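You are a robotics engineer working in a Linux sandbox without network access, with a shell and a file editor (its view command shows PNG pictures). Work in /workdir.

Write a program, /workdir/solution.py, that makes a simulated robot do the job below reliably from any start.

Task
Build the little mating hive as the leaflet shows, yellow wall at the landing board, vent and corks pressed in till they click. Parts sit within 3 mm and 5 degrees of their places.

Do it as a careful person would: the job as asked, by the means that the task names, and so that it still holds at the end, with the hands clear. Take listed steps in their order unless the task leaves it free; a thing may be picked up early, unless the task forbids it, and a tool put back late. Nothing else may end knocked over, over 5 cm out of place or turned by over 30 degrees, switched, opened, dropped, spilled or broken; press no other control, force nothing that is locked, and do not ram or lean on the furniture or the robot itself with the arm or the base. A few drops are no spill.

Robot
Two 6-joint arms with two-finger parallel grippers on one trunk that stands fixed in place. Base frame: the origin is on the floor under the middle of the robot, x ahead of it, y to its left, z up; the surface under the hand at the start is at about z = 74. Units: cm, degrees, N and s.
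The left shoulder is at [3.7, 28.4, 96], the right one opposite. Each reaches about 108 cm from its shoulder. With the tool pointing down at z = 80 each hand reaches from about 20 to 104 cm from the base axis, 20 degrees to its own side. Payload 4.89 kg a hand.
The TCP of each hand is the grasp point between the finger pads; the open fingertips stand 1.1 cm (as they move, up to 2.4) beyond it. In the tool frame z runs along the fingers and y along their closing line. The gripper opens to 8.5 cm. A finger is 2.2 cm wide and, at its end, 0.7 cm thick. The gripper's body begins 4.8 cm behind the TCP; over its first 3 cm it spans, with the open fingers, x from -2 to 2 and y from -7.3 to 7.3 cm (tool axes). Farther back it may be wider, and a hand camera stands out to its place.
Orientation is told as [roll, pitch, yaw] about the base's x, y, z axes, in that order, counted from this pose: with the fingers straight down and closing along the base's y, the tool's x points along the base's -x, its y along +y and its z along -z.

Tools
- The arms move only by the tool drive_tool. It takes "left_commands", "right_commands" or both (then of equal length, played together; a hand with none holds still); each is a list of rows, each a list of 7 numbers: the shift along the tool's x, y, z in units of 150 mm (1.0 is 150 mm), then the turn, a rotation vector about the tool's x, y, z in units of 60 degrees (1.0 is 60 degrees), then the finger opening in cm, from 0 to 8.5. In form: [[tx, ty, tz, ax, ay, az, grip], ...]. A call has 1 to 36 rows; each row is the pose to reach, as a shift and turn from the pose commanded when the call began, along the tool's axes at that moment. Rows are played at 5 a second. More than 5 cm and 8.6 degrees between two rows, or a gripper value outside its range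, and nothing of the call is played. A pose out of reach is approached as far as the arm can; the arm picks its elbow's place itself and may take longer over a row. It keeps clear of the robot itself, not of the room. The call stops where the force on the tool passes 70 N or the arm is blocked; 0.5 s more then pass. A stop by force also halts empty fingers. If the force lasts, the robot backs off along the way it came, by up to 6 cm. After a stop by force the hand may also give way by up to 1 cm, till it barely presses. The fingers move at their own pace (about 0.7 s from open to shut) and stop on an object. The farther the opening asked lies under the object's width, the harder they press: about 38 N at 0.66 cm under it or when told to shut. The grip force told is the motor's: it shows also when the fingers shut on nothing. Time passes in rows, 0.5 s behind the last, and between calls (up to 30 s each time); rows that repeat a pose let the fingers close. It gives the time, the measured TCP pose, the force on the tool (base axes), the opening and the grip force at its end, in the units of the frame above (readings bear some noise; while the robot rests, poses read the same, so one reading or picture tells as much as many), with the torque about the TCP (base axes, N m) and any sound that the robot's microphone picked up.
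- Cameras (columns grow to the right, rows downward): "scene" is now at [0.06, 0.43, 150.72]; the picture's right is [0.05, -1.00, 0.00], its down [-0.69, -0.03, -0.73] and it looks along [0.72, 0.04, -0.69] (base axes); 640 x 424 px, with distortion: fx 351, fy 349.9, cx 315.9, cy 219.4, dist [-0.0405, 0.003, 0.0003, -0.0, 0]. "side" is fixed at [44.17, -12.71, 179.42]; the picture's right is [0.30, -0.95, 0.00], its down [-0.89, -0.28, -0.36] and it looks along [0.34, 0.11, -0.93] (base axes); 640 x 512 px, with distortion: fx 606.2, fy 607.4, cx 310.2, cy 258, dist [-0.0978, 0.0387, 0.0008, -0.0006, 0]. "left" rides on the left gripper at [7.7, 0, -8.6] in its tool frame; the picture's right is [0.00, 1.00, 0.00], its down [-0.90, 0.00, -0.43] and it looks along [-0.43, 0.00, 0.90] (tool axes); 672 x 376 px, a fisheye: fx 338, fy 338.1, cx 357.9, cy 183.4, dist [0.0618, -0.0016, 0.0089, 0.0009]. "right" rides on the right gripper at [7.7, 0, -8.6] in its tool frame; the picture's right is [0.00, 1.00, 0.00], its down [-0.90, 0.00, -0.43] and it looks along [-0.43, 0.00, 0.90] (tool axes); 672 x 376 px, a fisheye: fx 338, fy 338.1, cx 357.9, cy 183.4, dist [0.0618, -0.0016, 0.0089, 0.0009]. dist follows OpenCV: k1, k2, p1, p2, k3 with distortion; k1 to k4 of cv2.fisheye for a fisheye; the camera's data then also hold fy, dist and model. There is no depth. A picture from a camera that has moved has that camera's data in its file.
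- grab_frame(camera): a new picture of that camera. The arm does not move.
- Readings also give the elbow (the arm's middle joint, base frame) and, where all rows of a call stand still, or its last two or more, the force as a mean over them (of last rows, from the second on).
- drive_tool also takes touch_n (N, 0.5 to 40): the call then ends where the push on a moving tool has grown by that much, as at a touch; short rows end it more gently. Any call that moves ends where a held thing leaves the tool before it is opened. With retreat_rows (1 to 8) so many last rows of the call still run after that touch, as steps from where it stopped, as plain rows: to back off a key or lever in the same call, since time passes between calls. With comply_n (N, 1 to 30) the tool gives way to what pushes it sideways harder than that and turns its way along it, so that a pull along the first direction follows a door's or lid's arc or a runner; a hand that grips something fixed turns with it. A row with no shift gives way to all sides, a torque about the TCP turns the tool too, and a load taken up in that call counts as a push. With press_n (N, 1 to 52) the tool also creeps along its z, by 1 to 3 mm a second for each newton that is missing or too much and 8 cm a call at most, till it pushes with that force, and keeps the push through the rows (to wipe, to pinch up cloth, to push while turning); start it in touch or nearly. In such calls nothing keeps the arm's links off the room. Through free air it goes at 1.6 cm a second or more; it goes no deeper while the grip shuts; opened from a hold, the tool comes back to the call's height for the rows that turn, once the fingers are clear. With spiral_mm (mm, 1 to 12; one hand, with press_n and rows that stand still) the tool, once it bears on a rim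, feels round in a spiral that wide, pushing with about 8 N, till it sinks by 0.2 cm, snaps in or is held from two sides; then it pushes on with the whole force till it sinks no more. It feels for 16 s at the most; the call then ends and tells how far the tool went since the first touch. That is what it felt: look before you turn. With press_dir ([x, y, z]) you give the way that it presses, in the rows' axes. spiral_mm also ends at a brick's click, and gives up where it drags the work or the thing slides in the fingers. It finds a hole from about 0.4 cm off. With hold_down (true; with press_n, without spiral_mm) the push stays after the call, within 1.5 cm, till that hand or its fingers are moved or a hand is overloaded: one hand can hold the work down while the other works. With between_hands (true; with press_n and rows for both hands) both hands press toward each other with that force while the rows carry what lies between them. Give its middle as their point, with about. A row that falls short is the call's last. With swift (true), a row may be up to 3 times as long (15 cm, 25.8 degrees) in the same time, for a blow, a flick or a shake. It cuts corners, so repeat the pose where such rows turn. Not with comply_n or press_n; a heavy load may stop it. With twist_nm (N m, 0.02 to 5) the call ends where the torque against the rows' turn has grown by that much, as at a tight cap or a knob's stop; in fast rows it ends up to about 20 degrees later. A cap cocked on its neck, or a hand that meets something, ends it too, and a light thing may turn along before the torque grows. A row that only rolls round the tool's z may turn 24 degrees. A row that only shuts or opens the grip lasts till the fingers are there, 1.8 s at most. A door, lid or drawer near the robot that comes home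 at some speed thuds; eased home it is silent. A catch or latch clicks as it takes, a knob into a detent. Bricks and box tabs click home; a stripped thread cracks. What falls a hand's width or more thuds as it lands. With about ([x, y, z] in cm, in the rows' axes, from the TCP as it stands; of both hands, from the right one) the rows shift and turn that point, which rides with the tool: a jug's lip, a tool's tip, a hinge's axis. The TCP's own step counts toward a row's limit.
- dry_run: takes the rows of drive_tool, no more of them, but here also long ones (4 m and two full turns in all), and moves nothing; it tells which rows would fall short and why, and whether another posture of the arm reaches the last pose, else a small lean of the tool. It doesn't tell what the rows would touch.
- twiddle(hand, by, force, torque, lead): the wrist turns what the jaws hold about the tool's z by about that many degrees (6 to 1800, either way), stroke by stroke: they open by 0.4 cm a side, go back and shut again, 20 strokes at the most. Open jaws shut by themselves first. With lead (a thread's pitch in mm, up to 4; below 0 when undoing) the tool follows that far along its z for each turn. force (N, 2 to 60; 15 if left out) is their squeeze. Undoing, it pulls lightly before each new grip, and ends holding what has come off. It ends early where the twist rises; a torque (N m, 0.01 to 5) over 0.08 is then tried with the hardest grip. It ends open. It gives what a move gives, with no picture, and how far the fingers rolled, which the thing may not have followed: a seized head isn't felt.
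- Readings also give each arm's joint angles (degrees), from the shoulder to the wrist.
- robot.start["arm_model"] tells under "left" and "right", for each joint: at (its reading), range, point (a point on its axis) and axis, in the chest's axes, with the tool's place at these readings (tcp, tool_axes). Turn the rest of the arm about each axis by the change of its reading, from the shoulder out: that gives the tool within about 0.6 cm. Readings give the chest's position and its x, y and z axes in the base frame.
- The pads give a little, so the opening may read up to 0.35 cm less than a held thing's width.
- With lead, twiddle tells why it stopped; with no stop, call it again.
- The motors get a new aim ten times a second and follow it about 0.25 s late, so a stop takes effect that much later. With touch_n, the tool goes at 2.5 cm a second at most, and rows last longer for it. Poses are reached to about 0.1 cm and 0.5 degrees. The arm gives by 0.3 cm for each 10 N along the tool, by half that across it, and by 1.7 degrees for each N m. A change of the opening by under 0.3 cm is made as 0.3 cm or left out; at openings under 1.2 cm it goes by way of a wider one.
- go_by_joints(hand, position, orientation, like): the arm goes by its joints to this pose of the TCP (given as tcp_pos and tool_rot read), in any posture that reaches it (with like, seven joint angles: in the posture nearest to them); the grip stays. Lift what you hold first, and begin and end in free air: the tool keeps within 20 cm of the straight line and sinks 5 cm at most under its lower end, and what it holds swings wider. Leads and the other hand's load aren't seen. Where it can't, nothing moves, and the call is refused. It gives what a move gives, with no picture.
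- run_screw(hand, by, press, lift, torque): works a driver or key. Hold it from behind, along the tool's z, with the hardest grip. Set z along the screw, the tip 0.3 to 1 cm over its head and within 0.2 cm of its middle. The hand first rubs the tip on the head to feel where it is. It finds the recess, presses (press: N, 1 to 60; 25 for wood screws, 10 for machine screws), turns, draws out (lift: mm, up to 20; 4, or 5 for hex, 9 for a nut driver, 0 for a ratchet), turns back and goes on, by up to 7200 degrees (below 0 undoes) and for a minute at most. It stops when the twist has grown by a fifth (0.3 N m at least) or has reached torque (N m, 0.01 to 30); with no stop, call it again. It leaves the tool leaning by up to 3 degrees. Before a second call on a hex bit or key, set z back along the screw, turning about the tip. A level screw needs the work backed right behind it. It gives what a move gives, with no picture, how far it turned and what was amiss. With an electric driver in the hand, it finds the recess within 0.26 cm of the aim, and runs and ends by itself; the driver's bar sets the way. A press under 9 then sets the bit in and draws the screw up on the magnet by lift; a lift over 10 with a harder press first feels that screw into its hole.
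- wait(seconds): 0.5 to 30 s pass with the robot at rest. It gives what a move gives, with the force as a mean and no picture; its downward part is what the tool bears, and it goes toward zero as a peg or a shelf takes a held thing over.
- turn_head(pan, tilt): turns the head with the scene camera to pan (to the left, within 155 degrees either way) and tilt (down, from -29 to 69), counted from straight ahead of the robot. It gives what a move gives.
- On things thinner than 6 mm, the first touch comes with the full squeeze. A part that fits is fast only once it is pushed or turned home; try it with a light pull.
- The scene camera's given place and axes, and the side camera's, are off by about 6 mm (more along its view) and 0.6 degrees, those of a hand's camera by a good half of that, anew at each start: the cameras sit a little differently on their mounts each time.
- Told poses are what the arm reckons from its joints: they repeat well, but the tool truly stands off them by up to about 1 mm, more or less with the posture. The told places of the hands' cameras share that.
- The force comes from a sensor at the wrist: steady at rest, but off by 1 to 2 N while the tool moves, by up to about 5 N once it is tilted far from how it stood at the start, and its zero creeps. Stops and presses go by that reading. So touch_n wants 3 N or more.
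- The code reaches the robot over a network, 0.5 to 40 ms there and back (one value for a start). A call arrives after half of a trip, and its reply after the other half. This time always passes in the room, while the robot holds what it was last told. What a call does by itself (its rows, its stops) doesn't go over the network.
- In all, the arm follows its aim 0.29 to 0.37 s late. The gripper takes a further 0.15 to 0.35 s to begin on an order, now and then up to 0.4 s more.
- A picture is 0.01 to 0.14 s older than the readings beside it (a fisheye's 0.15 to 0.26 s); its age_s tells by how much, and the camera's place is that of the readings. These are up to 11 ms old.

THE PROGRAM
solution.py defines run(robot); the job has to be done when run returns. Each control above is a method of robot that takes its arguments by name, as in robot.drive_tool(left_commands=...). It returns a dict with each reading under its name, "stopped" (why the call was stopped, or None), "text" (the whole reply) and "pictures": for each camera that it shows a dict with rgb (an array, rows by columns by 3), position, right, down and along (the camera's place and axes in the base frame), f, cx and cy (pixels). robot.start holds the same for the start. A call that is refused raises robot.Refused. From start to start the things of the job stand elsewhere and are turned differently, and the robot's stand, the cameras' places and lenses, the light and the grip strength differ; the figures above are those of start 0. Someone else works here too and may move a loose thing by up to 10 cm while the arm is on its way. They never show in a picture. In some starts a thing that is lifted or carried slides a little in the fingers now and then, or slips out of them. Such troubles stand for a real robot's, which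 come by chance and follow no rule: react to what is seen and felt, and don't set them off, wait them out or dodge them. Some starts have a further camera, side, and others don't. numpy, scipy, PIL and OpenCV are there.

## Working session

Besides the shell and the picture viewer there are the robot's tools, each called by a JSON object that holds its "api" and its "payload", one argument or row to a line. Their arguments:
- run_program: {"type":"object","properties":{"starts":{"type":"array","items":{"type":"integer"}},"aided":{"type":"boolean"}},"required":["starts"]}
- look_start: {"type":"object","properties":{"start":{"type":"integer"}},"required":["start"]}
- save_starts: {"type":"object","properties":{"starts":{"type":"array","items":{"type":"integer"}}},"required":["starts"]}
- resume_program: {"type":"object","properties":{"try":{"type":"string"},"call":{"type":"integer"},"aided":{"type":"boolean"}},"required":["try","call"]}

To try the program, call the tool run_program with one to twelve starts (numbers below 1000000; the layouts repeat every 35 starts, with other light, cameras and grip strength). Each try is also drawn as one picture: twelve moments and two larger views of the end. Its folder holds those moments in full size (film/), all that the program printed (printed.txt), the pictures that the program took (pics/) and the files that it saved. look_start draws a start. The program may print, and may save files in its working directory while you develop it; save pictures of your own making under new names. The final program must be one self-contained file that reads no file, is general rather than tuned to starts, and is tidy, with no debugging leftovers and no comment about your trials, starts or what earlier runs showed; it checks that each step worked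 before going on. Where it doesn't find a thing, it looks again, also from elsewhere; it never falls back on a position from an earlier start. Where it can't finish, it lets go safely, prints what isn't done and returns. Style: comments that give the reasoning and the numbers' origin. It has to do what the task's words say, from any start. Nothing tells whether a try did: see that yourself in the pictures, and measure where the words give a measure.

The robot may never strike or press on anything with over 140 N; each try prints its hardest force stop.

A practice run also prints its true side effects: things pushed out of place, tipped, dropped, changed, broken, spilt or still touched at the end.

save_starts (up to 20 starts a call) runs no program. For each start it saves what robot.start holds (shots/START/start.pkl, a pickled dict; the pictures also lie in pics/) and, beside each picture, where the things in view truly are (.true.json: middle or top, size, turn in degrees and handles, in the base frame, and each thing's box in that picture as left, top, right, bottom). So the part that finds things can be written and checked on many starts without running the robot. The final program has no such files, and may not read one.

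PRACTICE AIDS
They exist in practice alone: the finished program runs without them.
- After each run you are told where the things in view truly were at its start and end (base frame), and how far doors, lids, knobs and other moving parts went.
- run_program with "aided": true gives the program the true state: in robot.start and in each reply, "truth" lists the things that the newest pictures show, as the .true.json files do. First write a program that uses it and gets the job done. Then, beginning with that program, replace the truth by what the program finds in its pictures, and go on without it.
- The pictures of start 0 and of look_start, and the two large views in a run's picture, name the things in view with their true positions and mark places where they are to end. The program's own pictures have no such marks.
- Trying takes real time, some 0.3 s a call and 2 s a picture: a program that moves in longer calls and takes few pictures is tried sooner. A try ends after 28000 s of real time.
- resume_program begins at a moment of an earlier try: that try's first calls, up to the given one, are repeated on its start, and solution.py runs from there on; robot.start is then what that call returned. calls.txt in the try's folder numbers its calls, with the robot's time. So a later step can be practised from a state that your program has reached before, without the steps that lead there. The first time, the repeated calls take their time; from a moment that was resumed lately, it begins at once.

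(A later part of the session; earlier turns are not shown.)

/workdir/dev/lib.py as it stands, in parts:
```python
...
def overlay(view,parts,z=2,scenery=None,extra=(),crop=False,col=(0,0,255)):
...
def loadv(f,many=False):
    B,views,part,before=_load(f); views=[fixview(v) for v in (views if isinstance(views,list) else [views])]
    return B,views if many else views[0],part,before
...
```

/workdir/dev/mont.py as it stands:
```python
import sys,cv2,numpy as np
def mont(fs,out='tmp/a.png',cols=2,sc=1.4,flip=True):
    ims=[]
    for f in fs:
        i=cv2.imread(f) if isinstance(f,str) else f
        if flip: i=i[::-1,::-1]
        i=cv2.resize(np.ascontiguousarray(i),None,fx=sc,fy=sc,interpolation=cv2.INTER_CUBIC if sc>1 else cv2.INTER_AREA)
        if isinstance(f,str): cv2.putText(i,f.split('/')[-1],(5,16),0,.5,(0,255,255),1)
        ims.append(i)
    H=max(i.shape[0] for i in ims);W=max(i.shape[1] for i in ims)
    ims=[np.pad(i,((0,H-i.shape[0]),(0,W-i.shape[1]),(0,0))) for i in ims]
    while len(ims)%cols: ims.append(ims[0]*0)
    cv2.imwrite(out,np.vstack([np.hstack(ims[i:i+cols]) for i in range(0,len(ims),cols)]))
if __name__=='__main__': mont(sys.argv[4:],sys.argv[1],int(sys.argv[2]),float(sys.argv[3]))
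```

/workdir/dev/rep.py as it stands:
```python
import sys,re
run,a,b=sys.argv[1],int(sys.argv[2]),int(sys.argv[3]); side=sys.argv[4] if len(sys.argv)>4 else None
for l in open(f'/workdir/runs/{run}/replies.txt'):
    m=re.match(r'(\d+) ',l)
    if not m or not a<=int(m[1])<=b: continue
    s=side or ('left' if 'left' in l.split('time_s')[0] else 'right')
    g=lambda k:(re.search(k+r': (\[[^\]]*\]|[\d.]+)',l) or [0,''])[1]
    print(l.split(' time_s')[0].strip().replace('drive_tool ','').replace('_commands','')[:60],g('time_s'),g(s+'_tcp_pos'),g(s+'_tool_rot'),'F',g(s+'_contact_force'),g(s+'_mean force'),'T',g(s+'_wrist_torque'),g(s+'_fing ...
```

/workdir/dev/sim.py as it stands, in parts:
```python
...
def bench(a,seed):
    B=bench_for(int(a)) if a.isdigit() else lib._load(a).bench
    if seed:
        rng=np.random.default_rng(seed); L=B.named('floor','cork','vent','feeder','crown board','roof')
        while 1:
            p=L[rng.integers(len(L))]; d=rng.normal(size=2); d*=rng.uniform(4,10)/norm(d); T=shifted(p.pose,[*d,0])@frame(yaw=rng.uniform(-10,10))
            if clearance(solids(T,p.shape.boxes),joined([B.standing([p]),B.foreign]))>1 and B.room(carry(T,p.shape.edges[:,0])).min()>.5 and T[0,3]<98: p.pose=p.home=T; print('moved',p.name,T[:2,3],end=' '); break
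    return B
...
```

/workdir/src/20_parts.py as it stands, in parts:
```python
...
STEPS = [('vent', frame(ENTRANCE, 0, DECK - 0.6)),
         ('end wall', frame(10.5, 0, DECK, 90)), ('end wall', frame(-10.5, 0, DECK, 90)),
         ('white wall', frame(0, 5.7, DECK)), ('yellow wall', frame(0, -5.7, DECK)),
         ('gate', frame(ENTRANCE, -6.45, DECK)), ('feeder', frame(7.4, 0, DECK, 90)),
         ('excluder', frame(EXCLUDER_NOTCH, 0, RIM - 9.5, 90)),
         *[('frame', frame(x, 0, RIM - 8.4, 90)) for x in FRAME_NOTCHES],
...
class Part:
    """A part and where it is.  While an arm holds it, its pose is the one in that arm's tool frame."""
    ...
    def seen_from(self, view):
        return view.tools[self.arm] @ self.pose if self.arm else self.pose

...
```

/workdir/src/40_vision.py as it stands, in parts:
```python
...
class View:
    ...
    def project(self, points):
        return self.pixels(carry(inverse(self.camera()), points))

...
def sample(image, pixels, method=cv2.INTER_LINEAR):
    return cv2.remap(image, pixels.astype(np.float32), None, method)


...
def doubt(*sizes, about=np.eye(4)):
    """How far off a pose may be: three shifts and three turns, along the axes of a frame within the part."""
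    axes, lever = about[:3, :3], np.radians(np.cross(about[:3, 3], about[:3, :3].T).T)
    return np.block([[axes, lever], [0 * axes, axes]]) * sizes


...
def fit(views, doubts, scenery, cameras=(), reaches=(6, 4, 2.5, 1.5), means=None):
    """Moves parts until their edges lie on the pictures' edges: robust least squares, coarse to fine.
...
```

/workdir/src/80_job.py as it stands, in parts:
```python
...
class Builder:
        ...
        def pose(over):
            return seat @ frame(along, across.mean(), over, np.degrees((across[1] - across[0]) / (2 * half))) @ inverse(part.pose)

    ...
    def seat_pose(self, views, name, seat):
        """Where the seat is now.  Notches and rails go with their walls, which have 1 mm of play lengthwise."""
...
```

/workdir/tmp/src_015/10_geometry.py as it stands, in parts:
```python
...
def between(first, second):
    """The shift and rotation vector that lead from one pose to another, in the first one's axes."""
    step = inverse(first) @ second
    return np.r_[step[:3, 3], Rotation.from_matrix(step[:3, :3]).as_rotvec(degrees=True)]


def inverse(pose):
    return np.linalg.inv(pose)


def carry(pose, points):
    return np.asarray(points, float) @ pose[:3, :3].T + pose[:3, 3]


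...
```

View /workdir/runs/017_start16/film.png

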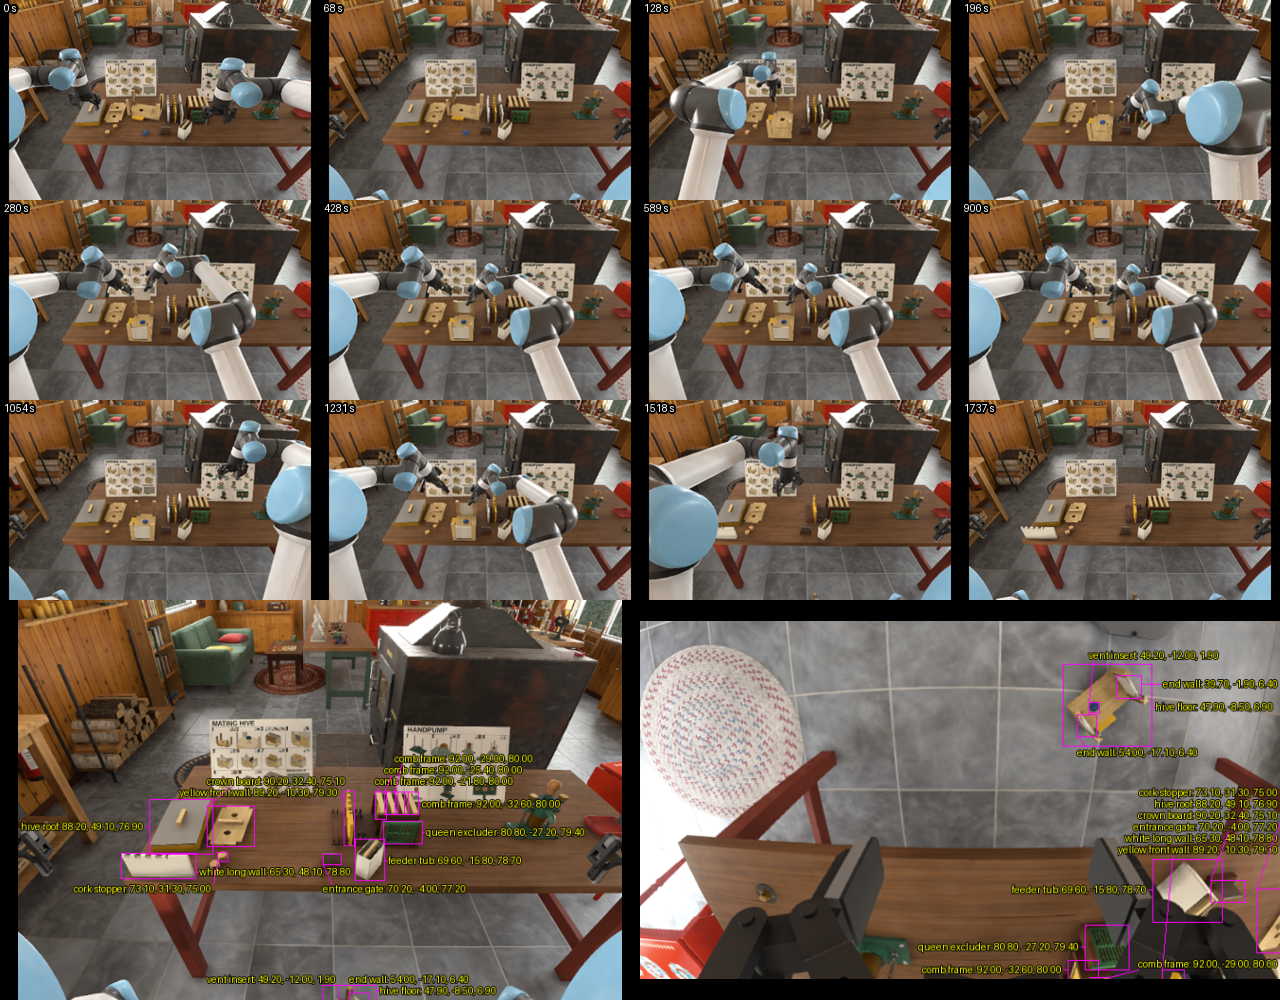

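```bash
cd /workdir; ./py dev/rep.py 017_start16 695 704; grep -v "agree" runs/017_start24/log.txt | cut -c1-190 | awk '/STEP 5/{f=1} f' | head -75
```

```text
695 {'left': 3} 1456.4 [88.4, -6.29, 88.51] [0.0, 14.8, -179.7] F [1.4, 1.5, -0.2] [1.39, 1.51, -0.21] T [-0.19, 0.18, -0.07] 3.01 0.0 , tilt: [1.0, 37.8]
696 {'left': 12, 'touch_n': 4} 1459.5 [88.38, -6.26, 83.49] [0.0, 14.8, -179.7] F [0.5, 1.3, 0.2]  T [-0.16, 0.07, -0.06] 3.01 0.0 , tilt: [1.0, 37.8]
697 {'left': 8} 1461.8 [88.38, -6.28, 85.56] [0.0, 14.8, -179.7] F [0.8, 1.1, -0.9] [0.78, 1.24, -0.71] T [-0.14, 0.06, -0.05] 3.01 0.0 , tilt: [1.0, 37.8]
698 {'left': 1} 1463.2 [88.38, -6.27, 85.56] [-0.1, 14.8, -179.8] F [1.0, 1.2, -0.9] [0.71, 1.36, -0.72] T [-0.1, 0.02, -0.07] 1.01 48.8 , tilt: [1.0, 37.8]
699 {'left': 6} 1465.1 [88.39, -6.31, 88.87] [0.0, 14.8, -179.7] F [0.8, 1.8, -1.4] [0.88, 1.42, -1.03] T [-0.24, 0.08, -0.06] 1.01 49.5 , tilt: [1.0, 37.8]
700 {'left': 24} 1470.6 [77.41, 14.35, 98.39] [0.1, 14.9, -45.0] F [0.3, 0.6, -1.3]  T [-0.09, 0.01, 0.05] 1.05 48.7 , tilt: [1.0, 37.8]
701 {'left': 11} 1473.5 [75.84, 20.08, 98.41] [0.1, 15.2, -0.2] F [0.3, 1.2, -1.9] [0.42, 1.3, -1.9] T [-0.16, 0.05, 0.06] 1.05 48.9 heard: thud, thud
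702 {'right': 25} 1479.2 [64.23, 9.1, 104.73] [0.2, -30.1, 44.7] F [1.8, 2.6, 0.0] [1.65, 2.3, 0.03] T [-0.38, 0.29, -0.11] 8.5 0.0 , tilt: [1.0, 37.8]
703 grab_frame {'camera': 'left'} taken    F   T    
704 grab_frame {'camera': 'right'} taken    F   T    
250 STEP 5 gate t=788
251 PLAN gate (65.21 -9.01 74.40 y-89.6) left grip [-0.    1.51  5.65] tilt -17 drop 0 cost 1.2
253   sight#253 gate  sup 0.60 hits 73 [-0.23 -0.14 -0.04 -0.    0.   -0.36] TRUE-est [0.22 0.13 0.04] yaw -0.0 tilt 0 (est 0.0) z [74.4, 80.0]
261   sight#261 floor  sup 0.65 hits 274 [ 0.2  -0.02  0.06  0.15  0.04 -0.07] TRUE-est [-0.14  0.02 -0.05] yaw -0.3 tilt 0 (est 0.2) z [74.0, 87.8]
261   sight#261 gate held sup 0.64 hits 155 + [-0.15  0.2   0.05 -0.1   0.15 -0.15] TRUE-est [ 0.09 -0.    0.  ] yaw 0.1 tilt 0 (est 0.3) z [81.2, 86.8]
261    slid 0.64 [-0.15  0.21  0.06 -0.17  0.15 -0.15] TRUE-est [ 0.09 -0.01 -0.  ] yaw 0.1 tilt 0 (est 0.4) z [81.2, 86.8]
264    touched 5.4
269    touched 4.69
275    bears 3.79 [  0.39  -2.22   6.13 -13.5   16.61  -1.  ] -1.13 0.0 [0. 0.]
276    bears 3.79 [-1.11 -2.17  5.66 -6.32 10.82  9.  ] -0.3 0.05 [0.1 0. ]
277    bears 3.79 [-0.1  -1.02  5.87 -4.35 11.88 -6.  ] -0.71 0.1 [-0.1  0. ]
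278    bears 3.79 [ -0.53   0.35   6.16  -2.47  15.93 -11.  ] -0.78 0.15 [-0.2  0. ]
279    bears 3.79 [-1.9  -2.1   6.38  0.26 25.02 -6.  ] -0.83 0.2 [0. 0.]
280    bears 3.79 [-0.65 -3.41  6.55 -8.17  5.76  7.  ] -0.12 0.25 [0.2 0. ]
281    bears 3.79 [-1.81 -3.39  7.04 -4.62 20.87 -0.  ] -0.56 0.25 [0.3 0.1]
282    bears 3.79 [-1.02 -2.13  6.33 -5.47 15.84 -3.  ] -0.59 0.3 [0.1 0.1]
283    bears 3.79 [ -0.84  -1.04   6.28  -0.64 -12.02   0.  ] 0.99 0.35 [-0.1  0.1]
284    bears 3.79 [ 1.85 -1.75  5.36  5.24 -7.85  2.  ] -0.18 0.3 [-0.1 -0.1]
285    bears 3.79 [ 0.25  2.56  5.89  4.3  -9.88 -2.  ] 0.53 0.3 [-0.3 -0.3]
286    bears 3.79 [  2.45   1.7    5.52   0.09  -3.   -11.  ] -0.72 0.25 [-0.3 -0.1]
287    bears 3.79 [-0.18 -1.3   5.52  1.24 -7.97  3.  ] 0.6 0.3 [-0.1 -0.1]
288    bears 3.79 [ 0.94 -3.14  5.73 -1.76 -8.06 -4.  ] 0.18 0.25 [-0.1  0.1]
289    bears 3.79 [  1.17  -0.87   5.67   1.39 -12.96  -4.  ] 0.42 0.25 [-0.2 -0. ]
294   sight#294 floor  sup 0.69 hits 293 [0.02 0.16 0.04 0.18 0.03 0.09] TRUE-est [-0.17  0.06 -0.04] yaw -0.4 tilt 0 (est 0.2) z [74.0, 87.8]
294   sight#294 gate held sup 0.61 hits 151 + [ 0.02 -0.02 -0.03 -0.04 -0.12  0.01] TRUE-est [ 0.17  0.06 -0.03] yaw 0.6 tilt 1 (est 0.2) z [81.2, 86.9]
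294    slid 0.6 [ 0.02 -0.02 -0.03 -0.05 -0.12  0.01] TRUE-est [ 0.17  0.06 -0.03] yaw 0.6 tilt 1 (est 0.2) z [81.2, 86.9]
302    bears 3.65 [-1.74  1.39  6.92  7.46 19.22 -2.  ] -0.5 0.0 [0. 0.]
303    bears 3.65 [-2.3   0.1   6.08 -2.2   6.94 10.  ] 0.37 0.05 [0.1 0. ]
304    bears 3.65 [-1.16  0.68  6.04  0.66 12.02 -0.  ] -0.34 0.0 [0.1 0.1]
305    bears 3.65 [-0.28  1.96  6.8   3.97  1.11 -3.  ] 0.02 0.05 [-0.1  0.1]
306    bears 3.65 [ -2.3    4.14   6.84  11.77   8.33 -11.  ] 0.25 0.05 [-0.2  0. ]
307    bears 3.65 [ -1.63   0.42   6.57   2.45 -15.94  -4.  ] 1.42 0.05 [0.  0.2]
308    bears 3.65 [-0.47 -0.36  6.68 -6.03  0.83  3.  ] 0.1 0.0 [0.  0.4]
309    bears 3.65 [ 1.01 -1.01  6.43 -3.03  0.92  5.  ] -0.38 0.0 [0.1 0.5]
310    bears 3.65 [ -1.93   2.57   7.34   8.6   14.25 -10.  ] -0.17 0.05 [-0.1  0.5]
311    bears 3.65 [ -0.74   7.08   7.    18.85   5.53 -21.  ] -0.07 0.05 [-0.3  0.3]
312    bears 3.65 [ -0.01   4.01   6.61   8.8    7.25 -11.  ] -0.4 0.05 [-0.5  0.1]
313    bears 3.65 [-0.98  0.65  6.07 -1.2   6.97  3.  ] -0.09 0.1 [-0.3  0.1]
314    bears 3.65 [ -0.91  -2.04   6.03 -15.13   4.58   8.  ] 0.03 0.1 [-0.1  0.3]
315    bears 3.65 [ 0.3  -0.42  6.25 -3.03  0.92  4.  ] -0.16 0.1 [-0.2  0.2]
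320   sight#320 floor  sup 0.66 hits 280 [ 0.02  0.3   0.05  0.15  0.06 -0.8 ] TRUE-est [-0.18  0.06 -0.04] yaw 0.4 tilt 0 (est 0.2) z [74.0, 87.8]
320   sight#320 gate held sup 0.32 hits 83 + [ 0.02  0.03  0.    0.27 -0.09  0.03] TRUE-est [ 0.19  0.1  -0.66] yaw 1.6 tilt 1 (est 0.3) z [80.6, 86.3]
320    slid 0.67 [ 0.03  0.04 -0.63 -0.43 -0.03  0.1 ] TRUE-est [ 0.18  0.06 -0.03] yaw 1.5 tilt 1 (est 0.4) z [80.6, 86.3]
323    touched 4.96
325    bears 4.66 [-1.29 -0.07  7.38 -5.   -0.21  2.  ] 0.42 0.0 [0. 0.]
333    bears 3.61 [ 0.92  3.05  5.62  0.87  3.04 -8.  ] -0.58 -0.05 [0.  0.1]
334    bears 3.61 [-0.44  0.6   5.92 -9.99 -0.42  2.  ] 0.2 0.0 [0.1 0.1]
335    bears 3.61 [-2.14  5.41  6.36  0.08 -2.   -2.  ] 0.9 0.0 [-0.1 -0.1]
337    bears 3.46 [ -0.4    5.96   7.61  -5.53 -11.24  30.  ] 0.67 -0.05 [-0.1 -0.2]
338    bears 3.46 [  2.99   1.93   7.14 -13.89 -26.61 -24.  ] 0.41 -0.1 [-0.1  0. ]
339    bears 3.46 [  1.56   2.01   7.94  -1.86 -27.1  -11.  ] 0.81 -0.15 [-0.1  0.2]
340    bears 3.46 [  1.72   2.61   7.44  -3.61 -33.18 -10.  ] 1.11 -0.2 [-0.1  0.3]
341    bears 3.46 [  0.3    3.41   8.07   3.88 -20.86   1.  ] 0.87 -0.25 [-0.1  0.1]
342    bears 3.46 [  3.05   3.42   6.54  -7.15 -20.32  -9.  ] 0.07 -0.3 [-0.1 -0.1]
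343    bears 3.46 [  3.24   5.84   5.77  -6.87  -3.29 -16.  ] -1.09 -0.3 [-0.3 -0.3]
349    touched 2.89
354    touched 2.27
357    bears 1.82 [ 1.99  0.59  6.32 -4.66 -8.2  39.  ] -0.25 -0.25 [-0.1 -0.3]
358    bears 1.82 [ 3.46 -3.84  5.84 -8.7  -7.37 48.  ] -0.91 -0.25 [ 0.1 -0.1]
359    bears 1.82 [  3.33  -1.     5.28  -8.7   -7.37 -10.  ] -0.94 -0.2 [-0.  -0.1]
360    TROUBLE the gate does not go in
366   sight#366 gate held sup 0.44 hits 152 + [ 0.02 -0.04 -0.13  0.02 -0.09  0.  ] TRUE-est [ 0.13 -0.13  0.13] yaw 1.0 tilt 2 (est 0.3) z [77.1, 82.7]
366    slid 0.45 [ 0.01 -0.04 -0.13  0.14 -0.09  0.  ] TRUE-est [ 0.13 -0.13  0.13] yaw 1.0 tilt 2 (est 0.3) z [77.1, 82.7]
366    slid 0.47 [ 0.04 -0.04 -0.12 -0.09 -0.85  0.84] TRUE-est [ 0.14 -0.14  0.12] yaw 0.2 tilt 2 (est 0.6) z [77.1, 82.7]
372   sight#372 gate  sup 0.23 hits 41 [-0.15  0.6  -0.01 -0.   -0.   -0.03] TRUE-est [ 0.2   2.31 -2.59] yaw 1.0 tilt 90 (est 0.0) z [74.0, 74.4]
372    TROUBLE the gate is not where it should be
382    tried gate [75.23 12.25 75.6 ] 0.2 46.23
382    tried gate [65.07 -8.78 74.4 ] 0.09 8.98
382    found gate [ 0.  0.  1. 74.] None
399    tried gate [75.23 12.25 75.6 ] 0.2 93.17
399    tried gate [65.07 -8.78 74.4 ] 0.17 67.36
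399    found gate [ 0.  0.  1. 74.] None
399    TROUBLE cannot find the gate
408    tried gate [75.23 12.25 75.6 ] 0.22 52.28
408    tried gate [65.07 -8.78 74.4 ] 0.1 9.7
```

```bash
cd /workdir; grep "^261 " runs/017_start24/replies.txt | cut -c1-600; ls runs/017_start24/pics | head; ./py dev/rep.py 017_start24 258 290; grep "yellow wall" runs/017_start24/log.txt | cut -c1-200; grep -h -A12 "STEP 5" runs/015_start*/log.txt | grep -c bears; for f in runs/015_start*/log.txt runs/017_start2[15]/log.txt; do echo $f $(awk '/STEP 5/{f=1} /STEP 6/{f=0} f' $f | grep "bears" | awk '{printf "%s ", $3}'); done
```

```text
261 grab_frame {'camera': 'right'} taken
000_left.json
000_left.png
000_right.json
000_right.png
000_scene.json
000_scene.png
000_side.json
000_side.png
004_left.json
004_left.png
258 {'left': 24} 584.1 [75.41, 14.91, 86.8] [-0.1, -17.1, -91.9] F [0.7, 0.9, 0.0] [0.97, 0.57, -0.05] T [-0.11, 0.09, -0.01] 5.36 38.1 , tilt: [4.2, 43.5]
259 {'right': 26} 590.0 [64.52, 2.59, 94.56] [0.1, -29.7, 45.0] F [-0.2, 0.3, 0.9] [-0.07, 0.44, 0.87] T [-0.07, 0.02, 0.0] 8.53 0.0 , tilt: [4.2, 43.5]
260 grab_frame {'camera': 'left'} taken    F   T    
261 grab_frame {'camera': 'right'} taken    F   T    
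262 {'left': 3} 591.8 [75.21, 14.06, 86.71] [-0.1, -17.0, -91.5] F [0.8, 3.0, -0.5] [0.81, 2.12, -0.21] T [-0.05, 0.12, -0.03] 5.36 38.5 , tilt: [4.2, 43.5]
263 {'left': 6} 593.7 [75.21, 14.05, 86.72] [-0.1, -17.0, -91.5] F [0.5, 3.2, -0.6] [0.71, 3.31, -0.69] T [-0.03, 0.09, -0.02] 5.36 38.3 , tilt: [4.2, 43.5]
264 {'left': 4, 'touch_n': 3} 594.8 [75.24, 14.06, 86.6] [-0.1, -17.1, -91.5] F [1.3, 0.9, 0.1]  T [-0.03, 0.18, -0.07] 5.36 38.4 stopped in row 3 (left hand): the force on the tool changed by as much as was asked; the commanded pose now lies on the row's line, as far along as th
265 {'left': 6} 596.6 [75.25, 14.02, 86.55] [0.4, -17.0, -91.6] F [1.1, 3.3, 0.5] [0.76, 3.27, 0.94] T [-0.05, 0.19, -0.08] 5.36 38.8 , tilt: [4.2, 43.5]
266 {'left': 6} 598.5 [75.24, 14.03, 86.32] [0.4, -17.0, -91.6] F [0.2, 1.3, -0.1] [0.45, 1.49, 0.21] T [-0.07, 0.04, -0.01] 5.36 38.8 , tilt: [4.2, 43.5]
267 {'left': 6} 600.4 [75.28, 14.04, 86.25] [0.4, -17.0, -91.6] F [0.6, 3.6, 1.0] [0.61, 3.37, 1.04] T [-0.08, 0.1, -0.04] 5.36 38.4 , tilt: [4.2, 43.5]
268 {'left': 6} 602.2 [75.26, 14.05, 86.05] [0.4, -17.0, -91.6] F [0.9, 1.2, 0.7] [0.9, 1.34, 0.85] T [-0.03, 0.13, -0.05] 5.36 38.3 , tilt: [4.2, 43.5]
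269 {'left': 2, 'touch_n': 3} 603.3 [75.28, 14.03, 85.89] [0.4, -17.0, -91.6] F [0.4, 1.6, -0.2]  T [-0.13, 0.04, -0.02] 5.36 38.2 stopped in row 2 (left hand): the force on the tool changed by as much as was asked; the commanded pose now lies on the row's line, as far along as th
270 {'left': 6} 605.2 [75.3, 14.04, 85.8] [0.4, -17.0, -91.6] F [0.6, 1.2, 0.5] [0.51, 1.09, 0.55] T [-0.12, 0.09, -0.02] 5.36 37.8 , tilt: [4.2, 43.5]
271 {'left': 6} 607.0 [75.27, 14.06, 85.59] [0.4, -17.0, -91.6] F [0.8, 0.5, 0.5] [0.7, 0.64, 0.53] T [-0.04, 0.12, -0.02] 5.36 38.5 , tilt: [4.2, 43.5]
272 {'left': 6} 608.9 [75.26, 14.06, 85.49] [0.4, -17.0, -91.6] F [0.8, 0.6, 0.4] [0.72, 0.64, 0.6] T [-0.05, 0.13, -0.02] 5.36 38.5 , tilt: [4.2, 43.5]
273 {'left': 6} 610.7 [75.28, 14.04, 85.36] [0.4, -17.0, -91.6] F [0.5, 0.8, 0.5] [0.64, 0.68, 0.67] T [-0.06, 0.05, 0.01] 5.36 38.7 , tilt: [4.2, 43.5]
274 {'left': 6} 612.6 [75.28, 14.05, 85.28] [0.4, -17.1, -91.6] F [1.2, 0.8, 3.2] [1.09, 0.96, 2.78] T [-0.08, 0.14, -0.02] 5.36 38.9 , tilt: [4.2, 43.5]
275 {'left': 6} 614.5 [75.29, 14.06, 85.28] [0.3, -17.2, -91.6] F [1.3, 1.4, 5.6] [1.03, 1.08, 5.44] T [-0.16, 0.26, -0.03] 5.36 38.9 , tilt: [4.2, 43.5]
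276 {'left': 6} 616.3 [75.37, 14.08, 85.26] [-0.1, -17.1, -92.8] F [-0.5, 0.9, 4.8] [-0.46, 1.17, 4.97] T [-0.09, 0.2, 0.07] 5.36 38.4 , tilt: [4.2, 43.5]
277 {'left': 6} 618.2 [75.36, 14.06, 85.27] [0.0, -17.0, -90.7] F [0.6, 2.7, 5.0] [0.58, 2.29, 5.18] T [-0.07, 0.21, -0.08] 5.36 38.0 , tilt: [4.2, 43.5]
278 {'left': 6} 620.0 [75.36, 14.09, 85.26] [-0.2, -16.9, -89.8] F [0.2, 3.8, 4.9] [0.19, 3.68, 5.47] T [-0.05, 0.25, -0.13] 5.36 38.3 , tilt: [4.2, 43.5]
279 {'left': 6} 621.9 [75.44, 14.02, 85.25] [0.0, -17.0, -91.4] F [-1.0, 1.0, 5.7] [-1.25, 1.27, 5.69] T [-0.02, 0.34, -0.08] 5.36 38.6 , tilt: [4.2, 43.5]
280 {'left': 6} 623.8 [75.54, 14.12, 85.24] [-0.3, -17.2, -93.3] F [0.2, -0.2, 6.0] [-0.04, -0.08, 5.86] T [-0.11, 0.15, 0.05] 5.36 38.4 , tilt: [4.2, 43.5]
281 {'left': 6} 625.6 [75.6, 14.2, 85.24] [-0.3, -17.2, -93.4] F [-1.5, 0.0, 7.5] [-1.2, -0.02, 6.35] T [-0.07, 0.3, -0.02] 5.36 38.5 , tilt: [4.2, 43.5]
282 {'left': 6} 627.5 [75.6, 14.18, 85.25] [0.0, -17.1, -91.8] F [-0.2, 1.4, 5.1] [-0.37, 1.21, 5.64] T [-0.08, 0.25, -0.05] 5.36 38.4 , tilt: [4.2, 43.5]
283 {'left': 6} 629.4 [75.61, 14.11, 85.22] [0.4, -17.1, -89.6] F [-0.7, 2.3, 5.1] [-0.16, 2.3, 5.59] T [-0.04, -0.03, -0.02] 5.36 38.2 , tilt: [4.2, 43.5]
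284 {'left': 6} 631.2 [75.63, 14.02, 85.21] [0.7, -17.0, -91.7] F [2.2, 1.3, 4.9] [2.51, 1.51, 4.67] T [0.02, 0.01, 0.0] 5.36 39.1 , tilt: [4.2, 43.5]
285 {'left': 6} 633.1 [75.61, 13.93, 85.22] [0.5, -16.8, -91.6] F [1.3, 5.4, 5.2] [1.04, 5.86, 5.2] T [0.01, -0.01, -0.04] 5.36 38.5 , tilt: [4.2, 43.5]
286 {'left': 6} 634.9 [75.54, 14.0, 85.21] [0.4, -16.8, -89.7] F [3.0, 5.1, 5.0] [3.21, 4.94, 4.83] T [-0.03, 0.06, -0.13] 5.36 38.4 , tilt: [4.2, 43.5]
287 {'left': 6} 636.8 [75.59, 13.95, 85.2] [0.6, -16.8, -91.7] F [0.3, 1.8, 4.9] [0.49, 2.02, 4.83] T [-0.02, 0.01, 0.01] 5.36 37.8 , tilt: [4.2, 43.5]
288 {'left': 6} 638.7 [75.54, 14.03, 85.2] [0.4, -17.1, -89.6] F [1.9, -0.1, 5.4] [1.56, 0.14, 5.04] T [-0.05, 0.01, -0.06] 5.36 38.7 , tilt: [4.2, 43.5]
289 {'left': 6} 640.5 [75.54, 14.01, 85.2] [0.4, -16.9, -89.6] F [1.9, 2.5, 4.7] [1.85, 2.41, 4.98] T [-0.02, -0.04, -0.06] 5.36 38.4 , tilt: [4.2, 43.5]
290 {'left': 5} 642.2 [75.48, 13.92, 86.87] [0.0, -16.9, -89.5] F [1.1, 0.7, 0.4] [1.03, 1.15, 0.17] T [-0.07, 0.16, -0.04] 5.36 38.6 , tilt: [4.2, 43.5]
221 STEP 4 yellow wall t=705
222 PLAN yellow wall (84.21 -15.72 74.50 y180.0) right grip [ 0.63 -0.    9.03] tilt -15 drop 0 cost 0.6
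224   sight#224 yellow wall  sup 0.78 hits 147 [ 0.01 -0.01 -0.05  0.05 -0.03 -0.01] TRUE-est [ 0.   -0.01  0.05] yaw 0.0 tilt 0 (est 0.1) z [74.5, 84.1]
232   sight#232 yellow wall held sup 0.56 hits 222 + [-0.03  0.02  0.02  0.06  0.13 -0.06] TRUE-est [ 0.09  0.01 -0.01] yaw -0.4 tilt 0 (est 0.2) z [89.3, 99.0]
250   sight#250 yellow wall  sup 0.71 hits 290 + [ 0.06  0.02 -0.03  0.41  0.06  0.05] TRUE-est [ 0.03 -0.    0.04] yaw -0.4 tilt 0 (est 0.4) z [75.6, 85.2]
250    off seat 0.18 yellow wall TRUE [ 0.06 -0.    0.  ] yaw 0.0 tilt 0
10
runs/015_start12/log.txt -0.35
runs/015_start13/log.txt
runs/015_start14/log.txt 3.65 -0.2
runs/015_start15/log.txt -0.05
runs/015_start16/log.txt -0.2
runs/015_start17/log.txt -0.2
runs/015_start18/log.txt -0.05
runs/015_start19/log.txt
runs/015_start20/log.txt -0.2
runs/015_start21/log.txt
runs/015_start22/log.txt -0.35
runs/015_start23/log.txt -0.2
runs/017_start21/log.txt -0.2
runs/017_start25/log.txt
```

```bash
cd /workdir; cat > tmp/g1.py <<'E'
from lib import *
import sys
ims=[]
for f in sys.argv[1:]:
    B,views,part,before=loadv(f,True)
    name,seat=STEPS[B.built]
    sp=B.seat_pose(views,name,seat)
    print(f,'seat off nominal',between(B.hive.pose@seat,sp),'gate in hive',between(B.hive.pose@seat,part.seen_from(views[0])),'in hand',between(inverse(part.grip.pose),part.pose))
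    for v in views:
        wall=Part('yellow wall',B.hive.pose@dict(STEPS)['yellow wall']); fit([v],{wall:doubt(0.1,0.03,0.02,0.1,0.05,0.1)},B.bench.scenery,reaches=(3,2,1.5))
        print('   single',between(B.hive.pose@dict(STEPS)['yellow wall'],wall.pose),wall.support,wall.hits,v.mount)
        ims.append(overlay(v,[part,wall],z=3,scenery=B.bench.scenery,crop=True))
H=max(i.shape[0] for i in ims)
cv2.imwrite('tmp/g1.png',np.hstack([cv2.copyMakeBorder(i,0,H-i.shape[0],0,4,0) for i in ims[:2]]))
E
./py tmp/g1.py runs/017_start24/v261_gate.pkl runs/017_start24/v294_gate.pkl runs/017_start21/v*_gate.pkl 2>&1 | cut -c1-220
```

```text
runs/017_start24/v261_gate.pkl seat off nominal [ 0.1  0.   0.  -0.  -0.  -0. ] gate in hive [  0.03  -0.84   5.6   -0.39  -0.31 179.62] in hand [-0.15  0.2   0.05 -0.1   0.15 -0.15]
   single [-0.07  0.01 -0.01  0.02  0.01 -0.04] 0.4582058283101556 48.56981780087649 [0. 0. 0. 0. 0. 0.]
   single [ 0.06 -0.   -0.   -0.03 -0.01 -0.03] 0.576770887655784 92.86011291258123 [ 0.23  0.1  -0.07  0.1  -0.17  0.04]
runs/017_start24/v294_gate.pkl seat off nominal [ 0.07 -0.02 -0.    0.    0.   -0.  ] gate in hive [  -0.24   -0.86    5.63   -0.25   -0.1  -179.97] in hand [-0.14  0.19  0.02 -0.14  0.03 -0.14]
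   single [ 0.    0.02 -0.01  0.02  0.02 -0.05] 0.39106331736084066 42.03930661629037 [0. 0. 0. 0. 0. 0.]
   single [ 0.12 -0.   -0.01 -0.02 -0.01 -0.01] 0.5785348525203837 93.14411125578178 [ 0.2   0.08 -0.09  0.1  -0.1   0.  ]
Traceback (most recent call last):
  File "/workdir/tmp/g1.py", line 8, in <module>
    print(f,'seat off nominal',between(B.hive.pose@seat,sp),'gate in hive',between(B.hive.pose@seat,part.seen_from(views[0])),'in hand',between(inverse(part.grip.pose),part.pose))
                                                                                                                                                        ^^^^^^^^^^^^^^
AttributeError: 'NoneType' object has no attribute 'pose'
```

View /workdir/tmp/g1.png

```text
The path /workdir/tmp/g1.png does not exist. Please provide a valid path.
```

```bash
cd /workdir; ./py tmp/g1.py runs/017_start24/v261_gate.pkl >/dev/null
```

```text
(no output)
```

View /workdir/tmp/g1.png

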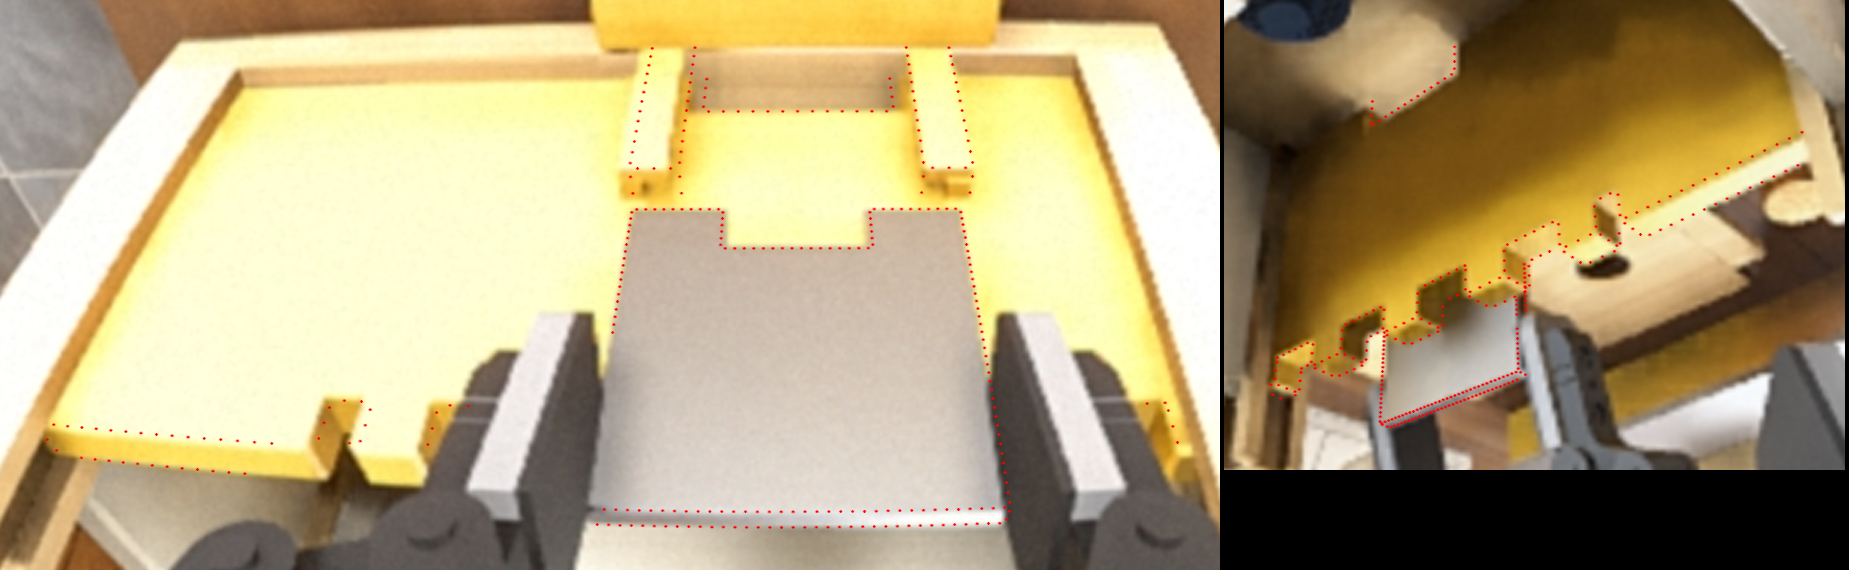

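```bash
cd /workdir; cat dev/faces.py; cat dev/ed.py; grep -h "PLAN gate" runs/01[357]*/log.txt | awk '{print $(NF-2)}' | sort | uniq -c; grep -h "off seat.*gate" runs/01[357]*/log.txt | cut -c1-100 | head -30; grep -c "slipped" runs/01[3-7]*/log.txt | tr '\n' ' '
```

```text
"""Per-face dimension residuals of the shapes, from saved views (pose marginalised per view)."""
import sys,re,os; sys.path.insert(0,'dev')
from lib import *
import lib
from collections import defaultdict
def key(p,n,shape):
    a=abs(n).argmax()
    if abs(n[a])>.999 and not(shape.round and a<2): 
        if not any(abs(norm(p[:2]-[x,y])-r)<1e-6 for x,y,r,_ in shape.holes) or a==2: return '%s%s%.2f'%('+' if n[a]>0 else '-','xyz'[a],p[a])
    for x,y,r,_ in shape.holes:
        if abs(norm(p[:2]-[x,y])-r)<1e-6: return 'hole%.2f'%r
    return 'r%.2f'%norm(p[:2])
def sym(k,name):
    m=re.match(r'([+-])([xy])(-?[\d.]+)',k)
    if m and float(m[3])<0 and (name not in('floor','yellow wall','white wall') or name=='floor' and abs(float(m[3])) in(11.6,9.95,9.35,11.05,6.8,5.15,6.25,4.55,4.0)): return '%s%s%.2f'%('+' if m[1]=='-' else '-',m[2],-float(m[3]))
    return k
def work(name):
    data=[]
    for run in sorted(glob.glob('runs/015_start*')):
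        run=os.path.basename(run); B=lib._load(f'runs/{run}/surveyed.pkl'); V,arms=run_views(run,0,26); V=V[:8]
        for k in arms: arms[k].mount=B.arms[k].mount.copy()
        sets=[(V,p,B.bench.scenery) for p in B.bench.named(name)]
        if name=='pads': sets=[([v for v in V if v.arm is a],pads(a,V[0].gap),B.bench.scenery) for a in arms.values()]
        for f in sorted(glob.glob(f'runs/{run}/v*_{name.replace(" ","_")}.pkl'))[:4]:
            b,view,part,before=loadv(f)
            if not part.arm and part.support>.4 and view.tool[2,3]<122: part.shape=SHAPES[name]; sets.append(([view],part,b.bench.scenery))
        for views,part,sc in sets:
            if name!='pads': part.shape=SHAPES[name]; fit(views,{part:doubt(.3,.3,.2,.3,.3,1)},sc,reaches=(2.5,1.5))
            R=[]
            for v in views:
                e,w=visible_edges(v,part,sc(v,part))
                if not len(e): continue
                pose=part.seen_from(v); off,con,place,slope=measure_edges(v,pose,e,2.5); own=slope@(inverse(v.camera())@pose)[:3,:3]
                R+=[(np.r_[o,np.radians(np.cross(x[0],o))],[(sym(key(x[0],n,part.shape),name),o@n) for n in x[2:]],f,ww*np.clip((c-2)/12,0,1)) for o,x,f,ww,c in zip(own,e,off,w,con)]
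            if R: data.append(R)
    keys=sorted({k for R in data for r in R for k,_ in r[1]}); K=len(keys); d=np.zeros(K); S=[]
    for R in data:
        F=np.zeros((len(R),K))
        for i,r in enumerate(R):
            for k,v in r[1]: F[i,keys.index(k)]+=v
        S.append([np.array([r[0] for r in R]),F,np.array([r[2] for r in R]),np.array([r[3] for r in R]),np.zeros(6)])
    P=np.diag(1/np.array([.15,.15,.06,.2,.2,1])**2)*.1
    for it in range(10):
        N=np.eye(K)*10; b=np.zeros(K); cnt=np.zeros(K)
        for s in S:
            A,F,o,w,x=s; w=w/(1+((o-A@x-F@d)/.5)**2); H=inverse(A.T*w@A+P); C=F.T*w@A
            N+=F.T*w@F-C@H@C.T; b+=F.T*w@o-C@H@(A.T*w@o); s[4]=H@(A.T*w@(o-F@d)); cnt+=w@(abs(F)>3)
        d=np.linalg.solve(N,b)
    return name+': '+'  '.join('%s %+.3f(%d)'%(k,v,c) for k,v,c in zip(keys,d,cnt) if c>25)
if __name__=='__main__':
    from multiprocessing import Pool
    for r in Pool(2).imap(work,sys.argv[1:] or list(SHAPES)): print(r)
def ed(name,*pairs):
    import glob
    p=glob.glob('/workdir/src/%s*.py'%name)[0] if name[0].isdigit() else '/workdir/'+name; s=open(p).read()
    for a,b in zip(pairs[::2],pairs[1::2]):
        if isinstance(a,tuple):
            i=s.index(a[0]); j=s.index(a[1],i) if a[1] else len(s); s=s[:i]+b+s[j:]
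        else:
            assert s.count(a)==1,(s.count(a),a); s=s.replace(a,b)
    open(p,'w').write(s)
     17 0
208    off seat 0.15 gate TRUE [ 0.   -0.05  0.  ] yaw 0.0 tilt 0
238    off seat 0.40 gate TRUE [-0.09  0.01  0.  ] yaw 0.0 tilt 0
218    off seat 0.18 gate TRUE [-0.01 -0.01  0.  ] yaw 0.0 tilt 0
381    off seat 0.28 gate TRUE [-0.1   0.05  0.  ] yaw 0.0 tilt 0
203    off seat 0.09 gate TRUE [0.   0.05 0.  ] yaw 0.0 tilt 0
205    off seat 0.22 gate TRUE [0.1  0.05 0.  ] yaw 0.0 tilt 0
501    off seat 0.16 gate TRUE [-0.02 -0.    0.  ] yaw -1.0 tilt 0
355    off seat 0.10 gate TRUE [-0.07 -0.08  0.  ] yaw 0.0 tilt 0
207    off seat 0.23 gate TRUE [-0.1  -0.05  0.  ] yaw 0.0 tilt 0
229    off seat 0.16 gate TRUE [-0.    0.05  0.  ] yaw 0.0 tilt 0
runs/013_start0/log.txt:19 runs/013_start1/log.txt:18 runs/013_start10/log.txt:5 runs/013_start11/log.txt:19 runs/013_start2/log.txt:8 runs/013_start3/log.txt:18 runs/013_start4/log.txt:4 runs/013_start5/log.txt:4 runs/013_start6/log.txt:17 runs/013_start7/log.txt:18 runs/013_start8/log.txt:2 runs/013_start9/log.txt:18 runs/015_start12/log.txt:18 runs/015_start13/log.txt:12 runs/015_start14/log.txt:20 runs/015_start15/log.txt:18 runs/015_start16/log.txt:23 runs/015_start17/log.txt:19 runs/015_start18/log.txt:18 runs/015_start19/log.txt:17 runs/015_start20/log.txt:26 runs/015_start21/log.txt:24 runs/015_start22/log.txt:22 runs/015_start23/log.txt:20 runs/016_start16/log.txt:0 runs/016_start21/log.txt:0 runs/016_start24/log.txt:0 runs/016_start25/log.txt:0 runs/017_start16/log.txt:0 runs/017_start21/log.txt:1 runs/017_start24/log.txt:1 runs/017_start25/log.txt:1 
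```

```bash
cd /workdir; cat > tmp/rails.py <<'E'
from lib import *
ims=[]
for f in sorted(glob.glob('runs/015_start*/v*_gate.pkl')):
    B,v,part,before=loadv(f)
    if not part.arm: continue
    nom=B.hive.pose@dict(STEPS)['yellow wall']; wall=Part('yellow wall',nom); fit([v],{wall:doubt(0.1,0.03,0.02,0.1,0.05,0.1)},B.bench.scenery,reaches=(3,2,1.5))
    # rectify on plane z=4 (rail tops) and on the rails' front y=-1.3
    X,Y=np.meshgrid(np.arange(-7.4,0.6,.0125),np.arange(-2.0,0.2,.0125)); P=carry(wall.pose,np.dstack([X,Y,0*X+4.0]))
    a=sample(v.picture['rgb'][:,:,::-1].copy(),v.project(P),cv2.INTER_CUBIC)
    X,Z=np.meshgrid(np.arange(-7.4,0.6,.0125),np.arange(2.5,4.6,.0125)); P=carry(wall.pose,np.dstack([X,0*X-1.3,Z]))
    b=sample(v.picture['rgb'][:,:,::-1].copy(),v.project(P),cv2.INTER_CUBIC)
    im=np.vstack([a,b]).astype(np.float32); im=np.clip((im-im.mean((0,1)))*2.2+140,0,255).astype(np.uint8)
    for x in(-6.5,-6.2,-5.6,-1.2,-.6,-.3): im[::6,int((x+7.4)/.0125)]=(0,0,255)
    for y in(-1.3,-1.0,-.5): im[int((y+2)/.0125),::6]=(0,0,255)
    im[len(a)+int(1.5/.0125),::6]=(0,0,255)
    ims.append(im)
cv2.imwrite('tmp/g1.png',np.vstack([np.hstack(ims[i:i+2]) for i in(0,2,4)]))
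E
./py tmp/rails.py
```

```text
(no output)
```

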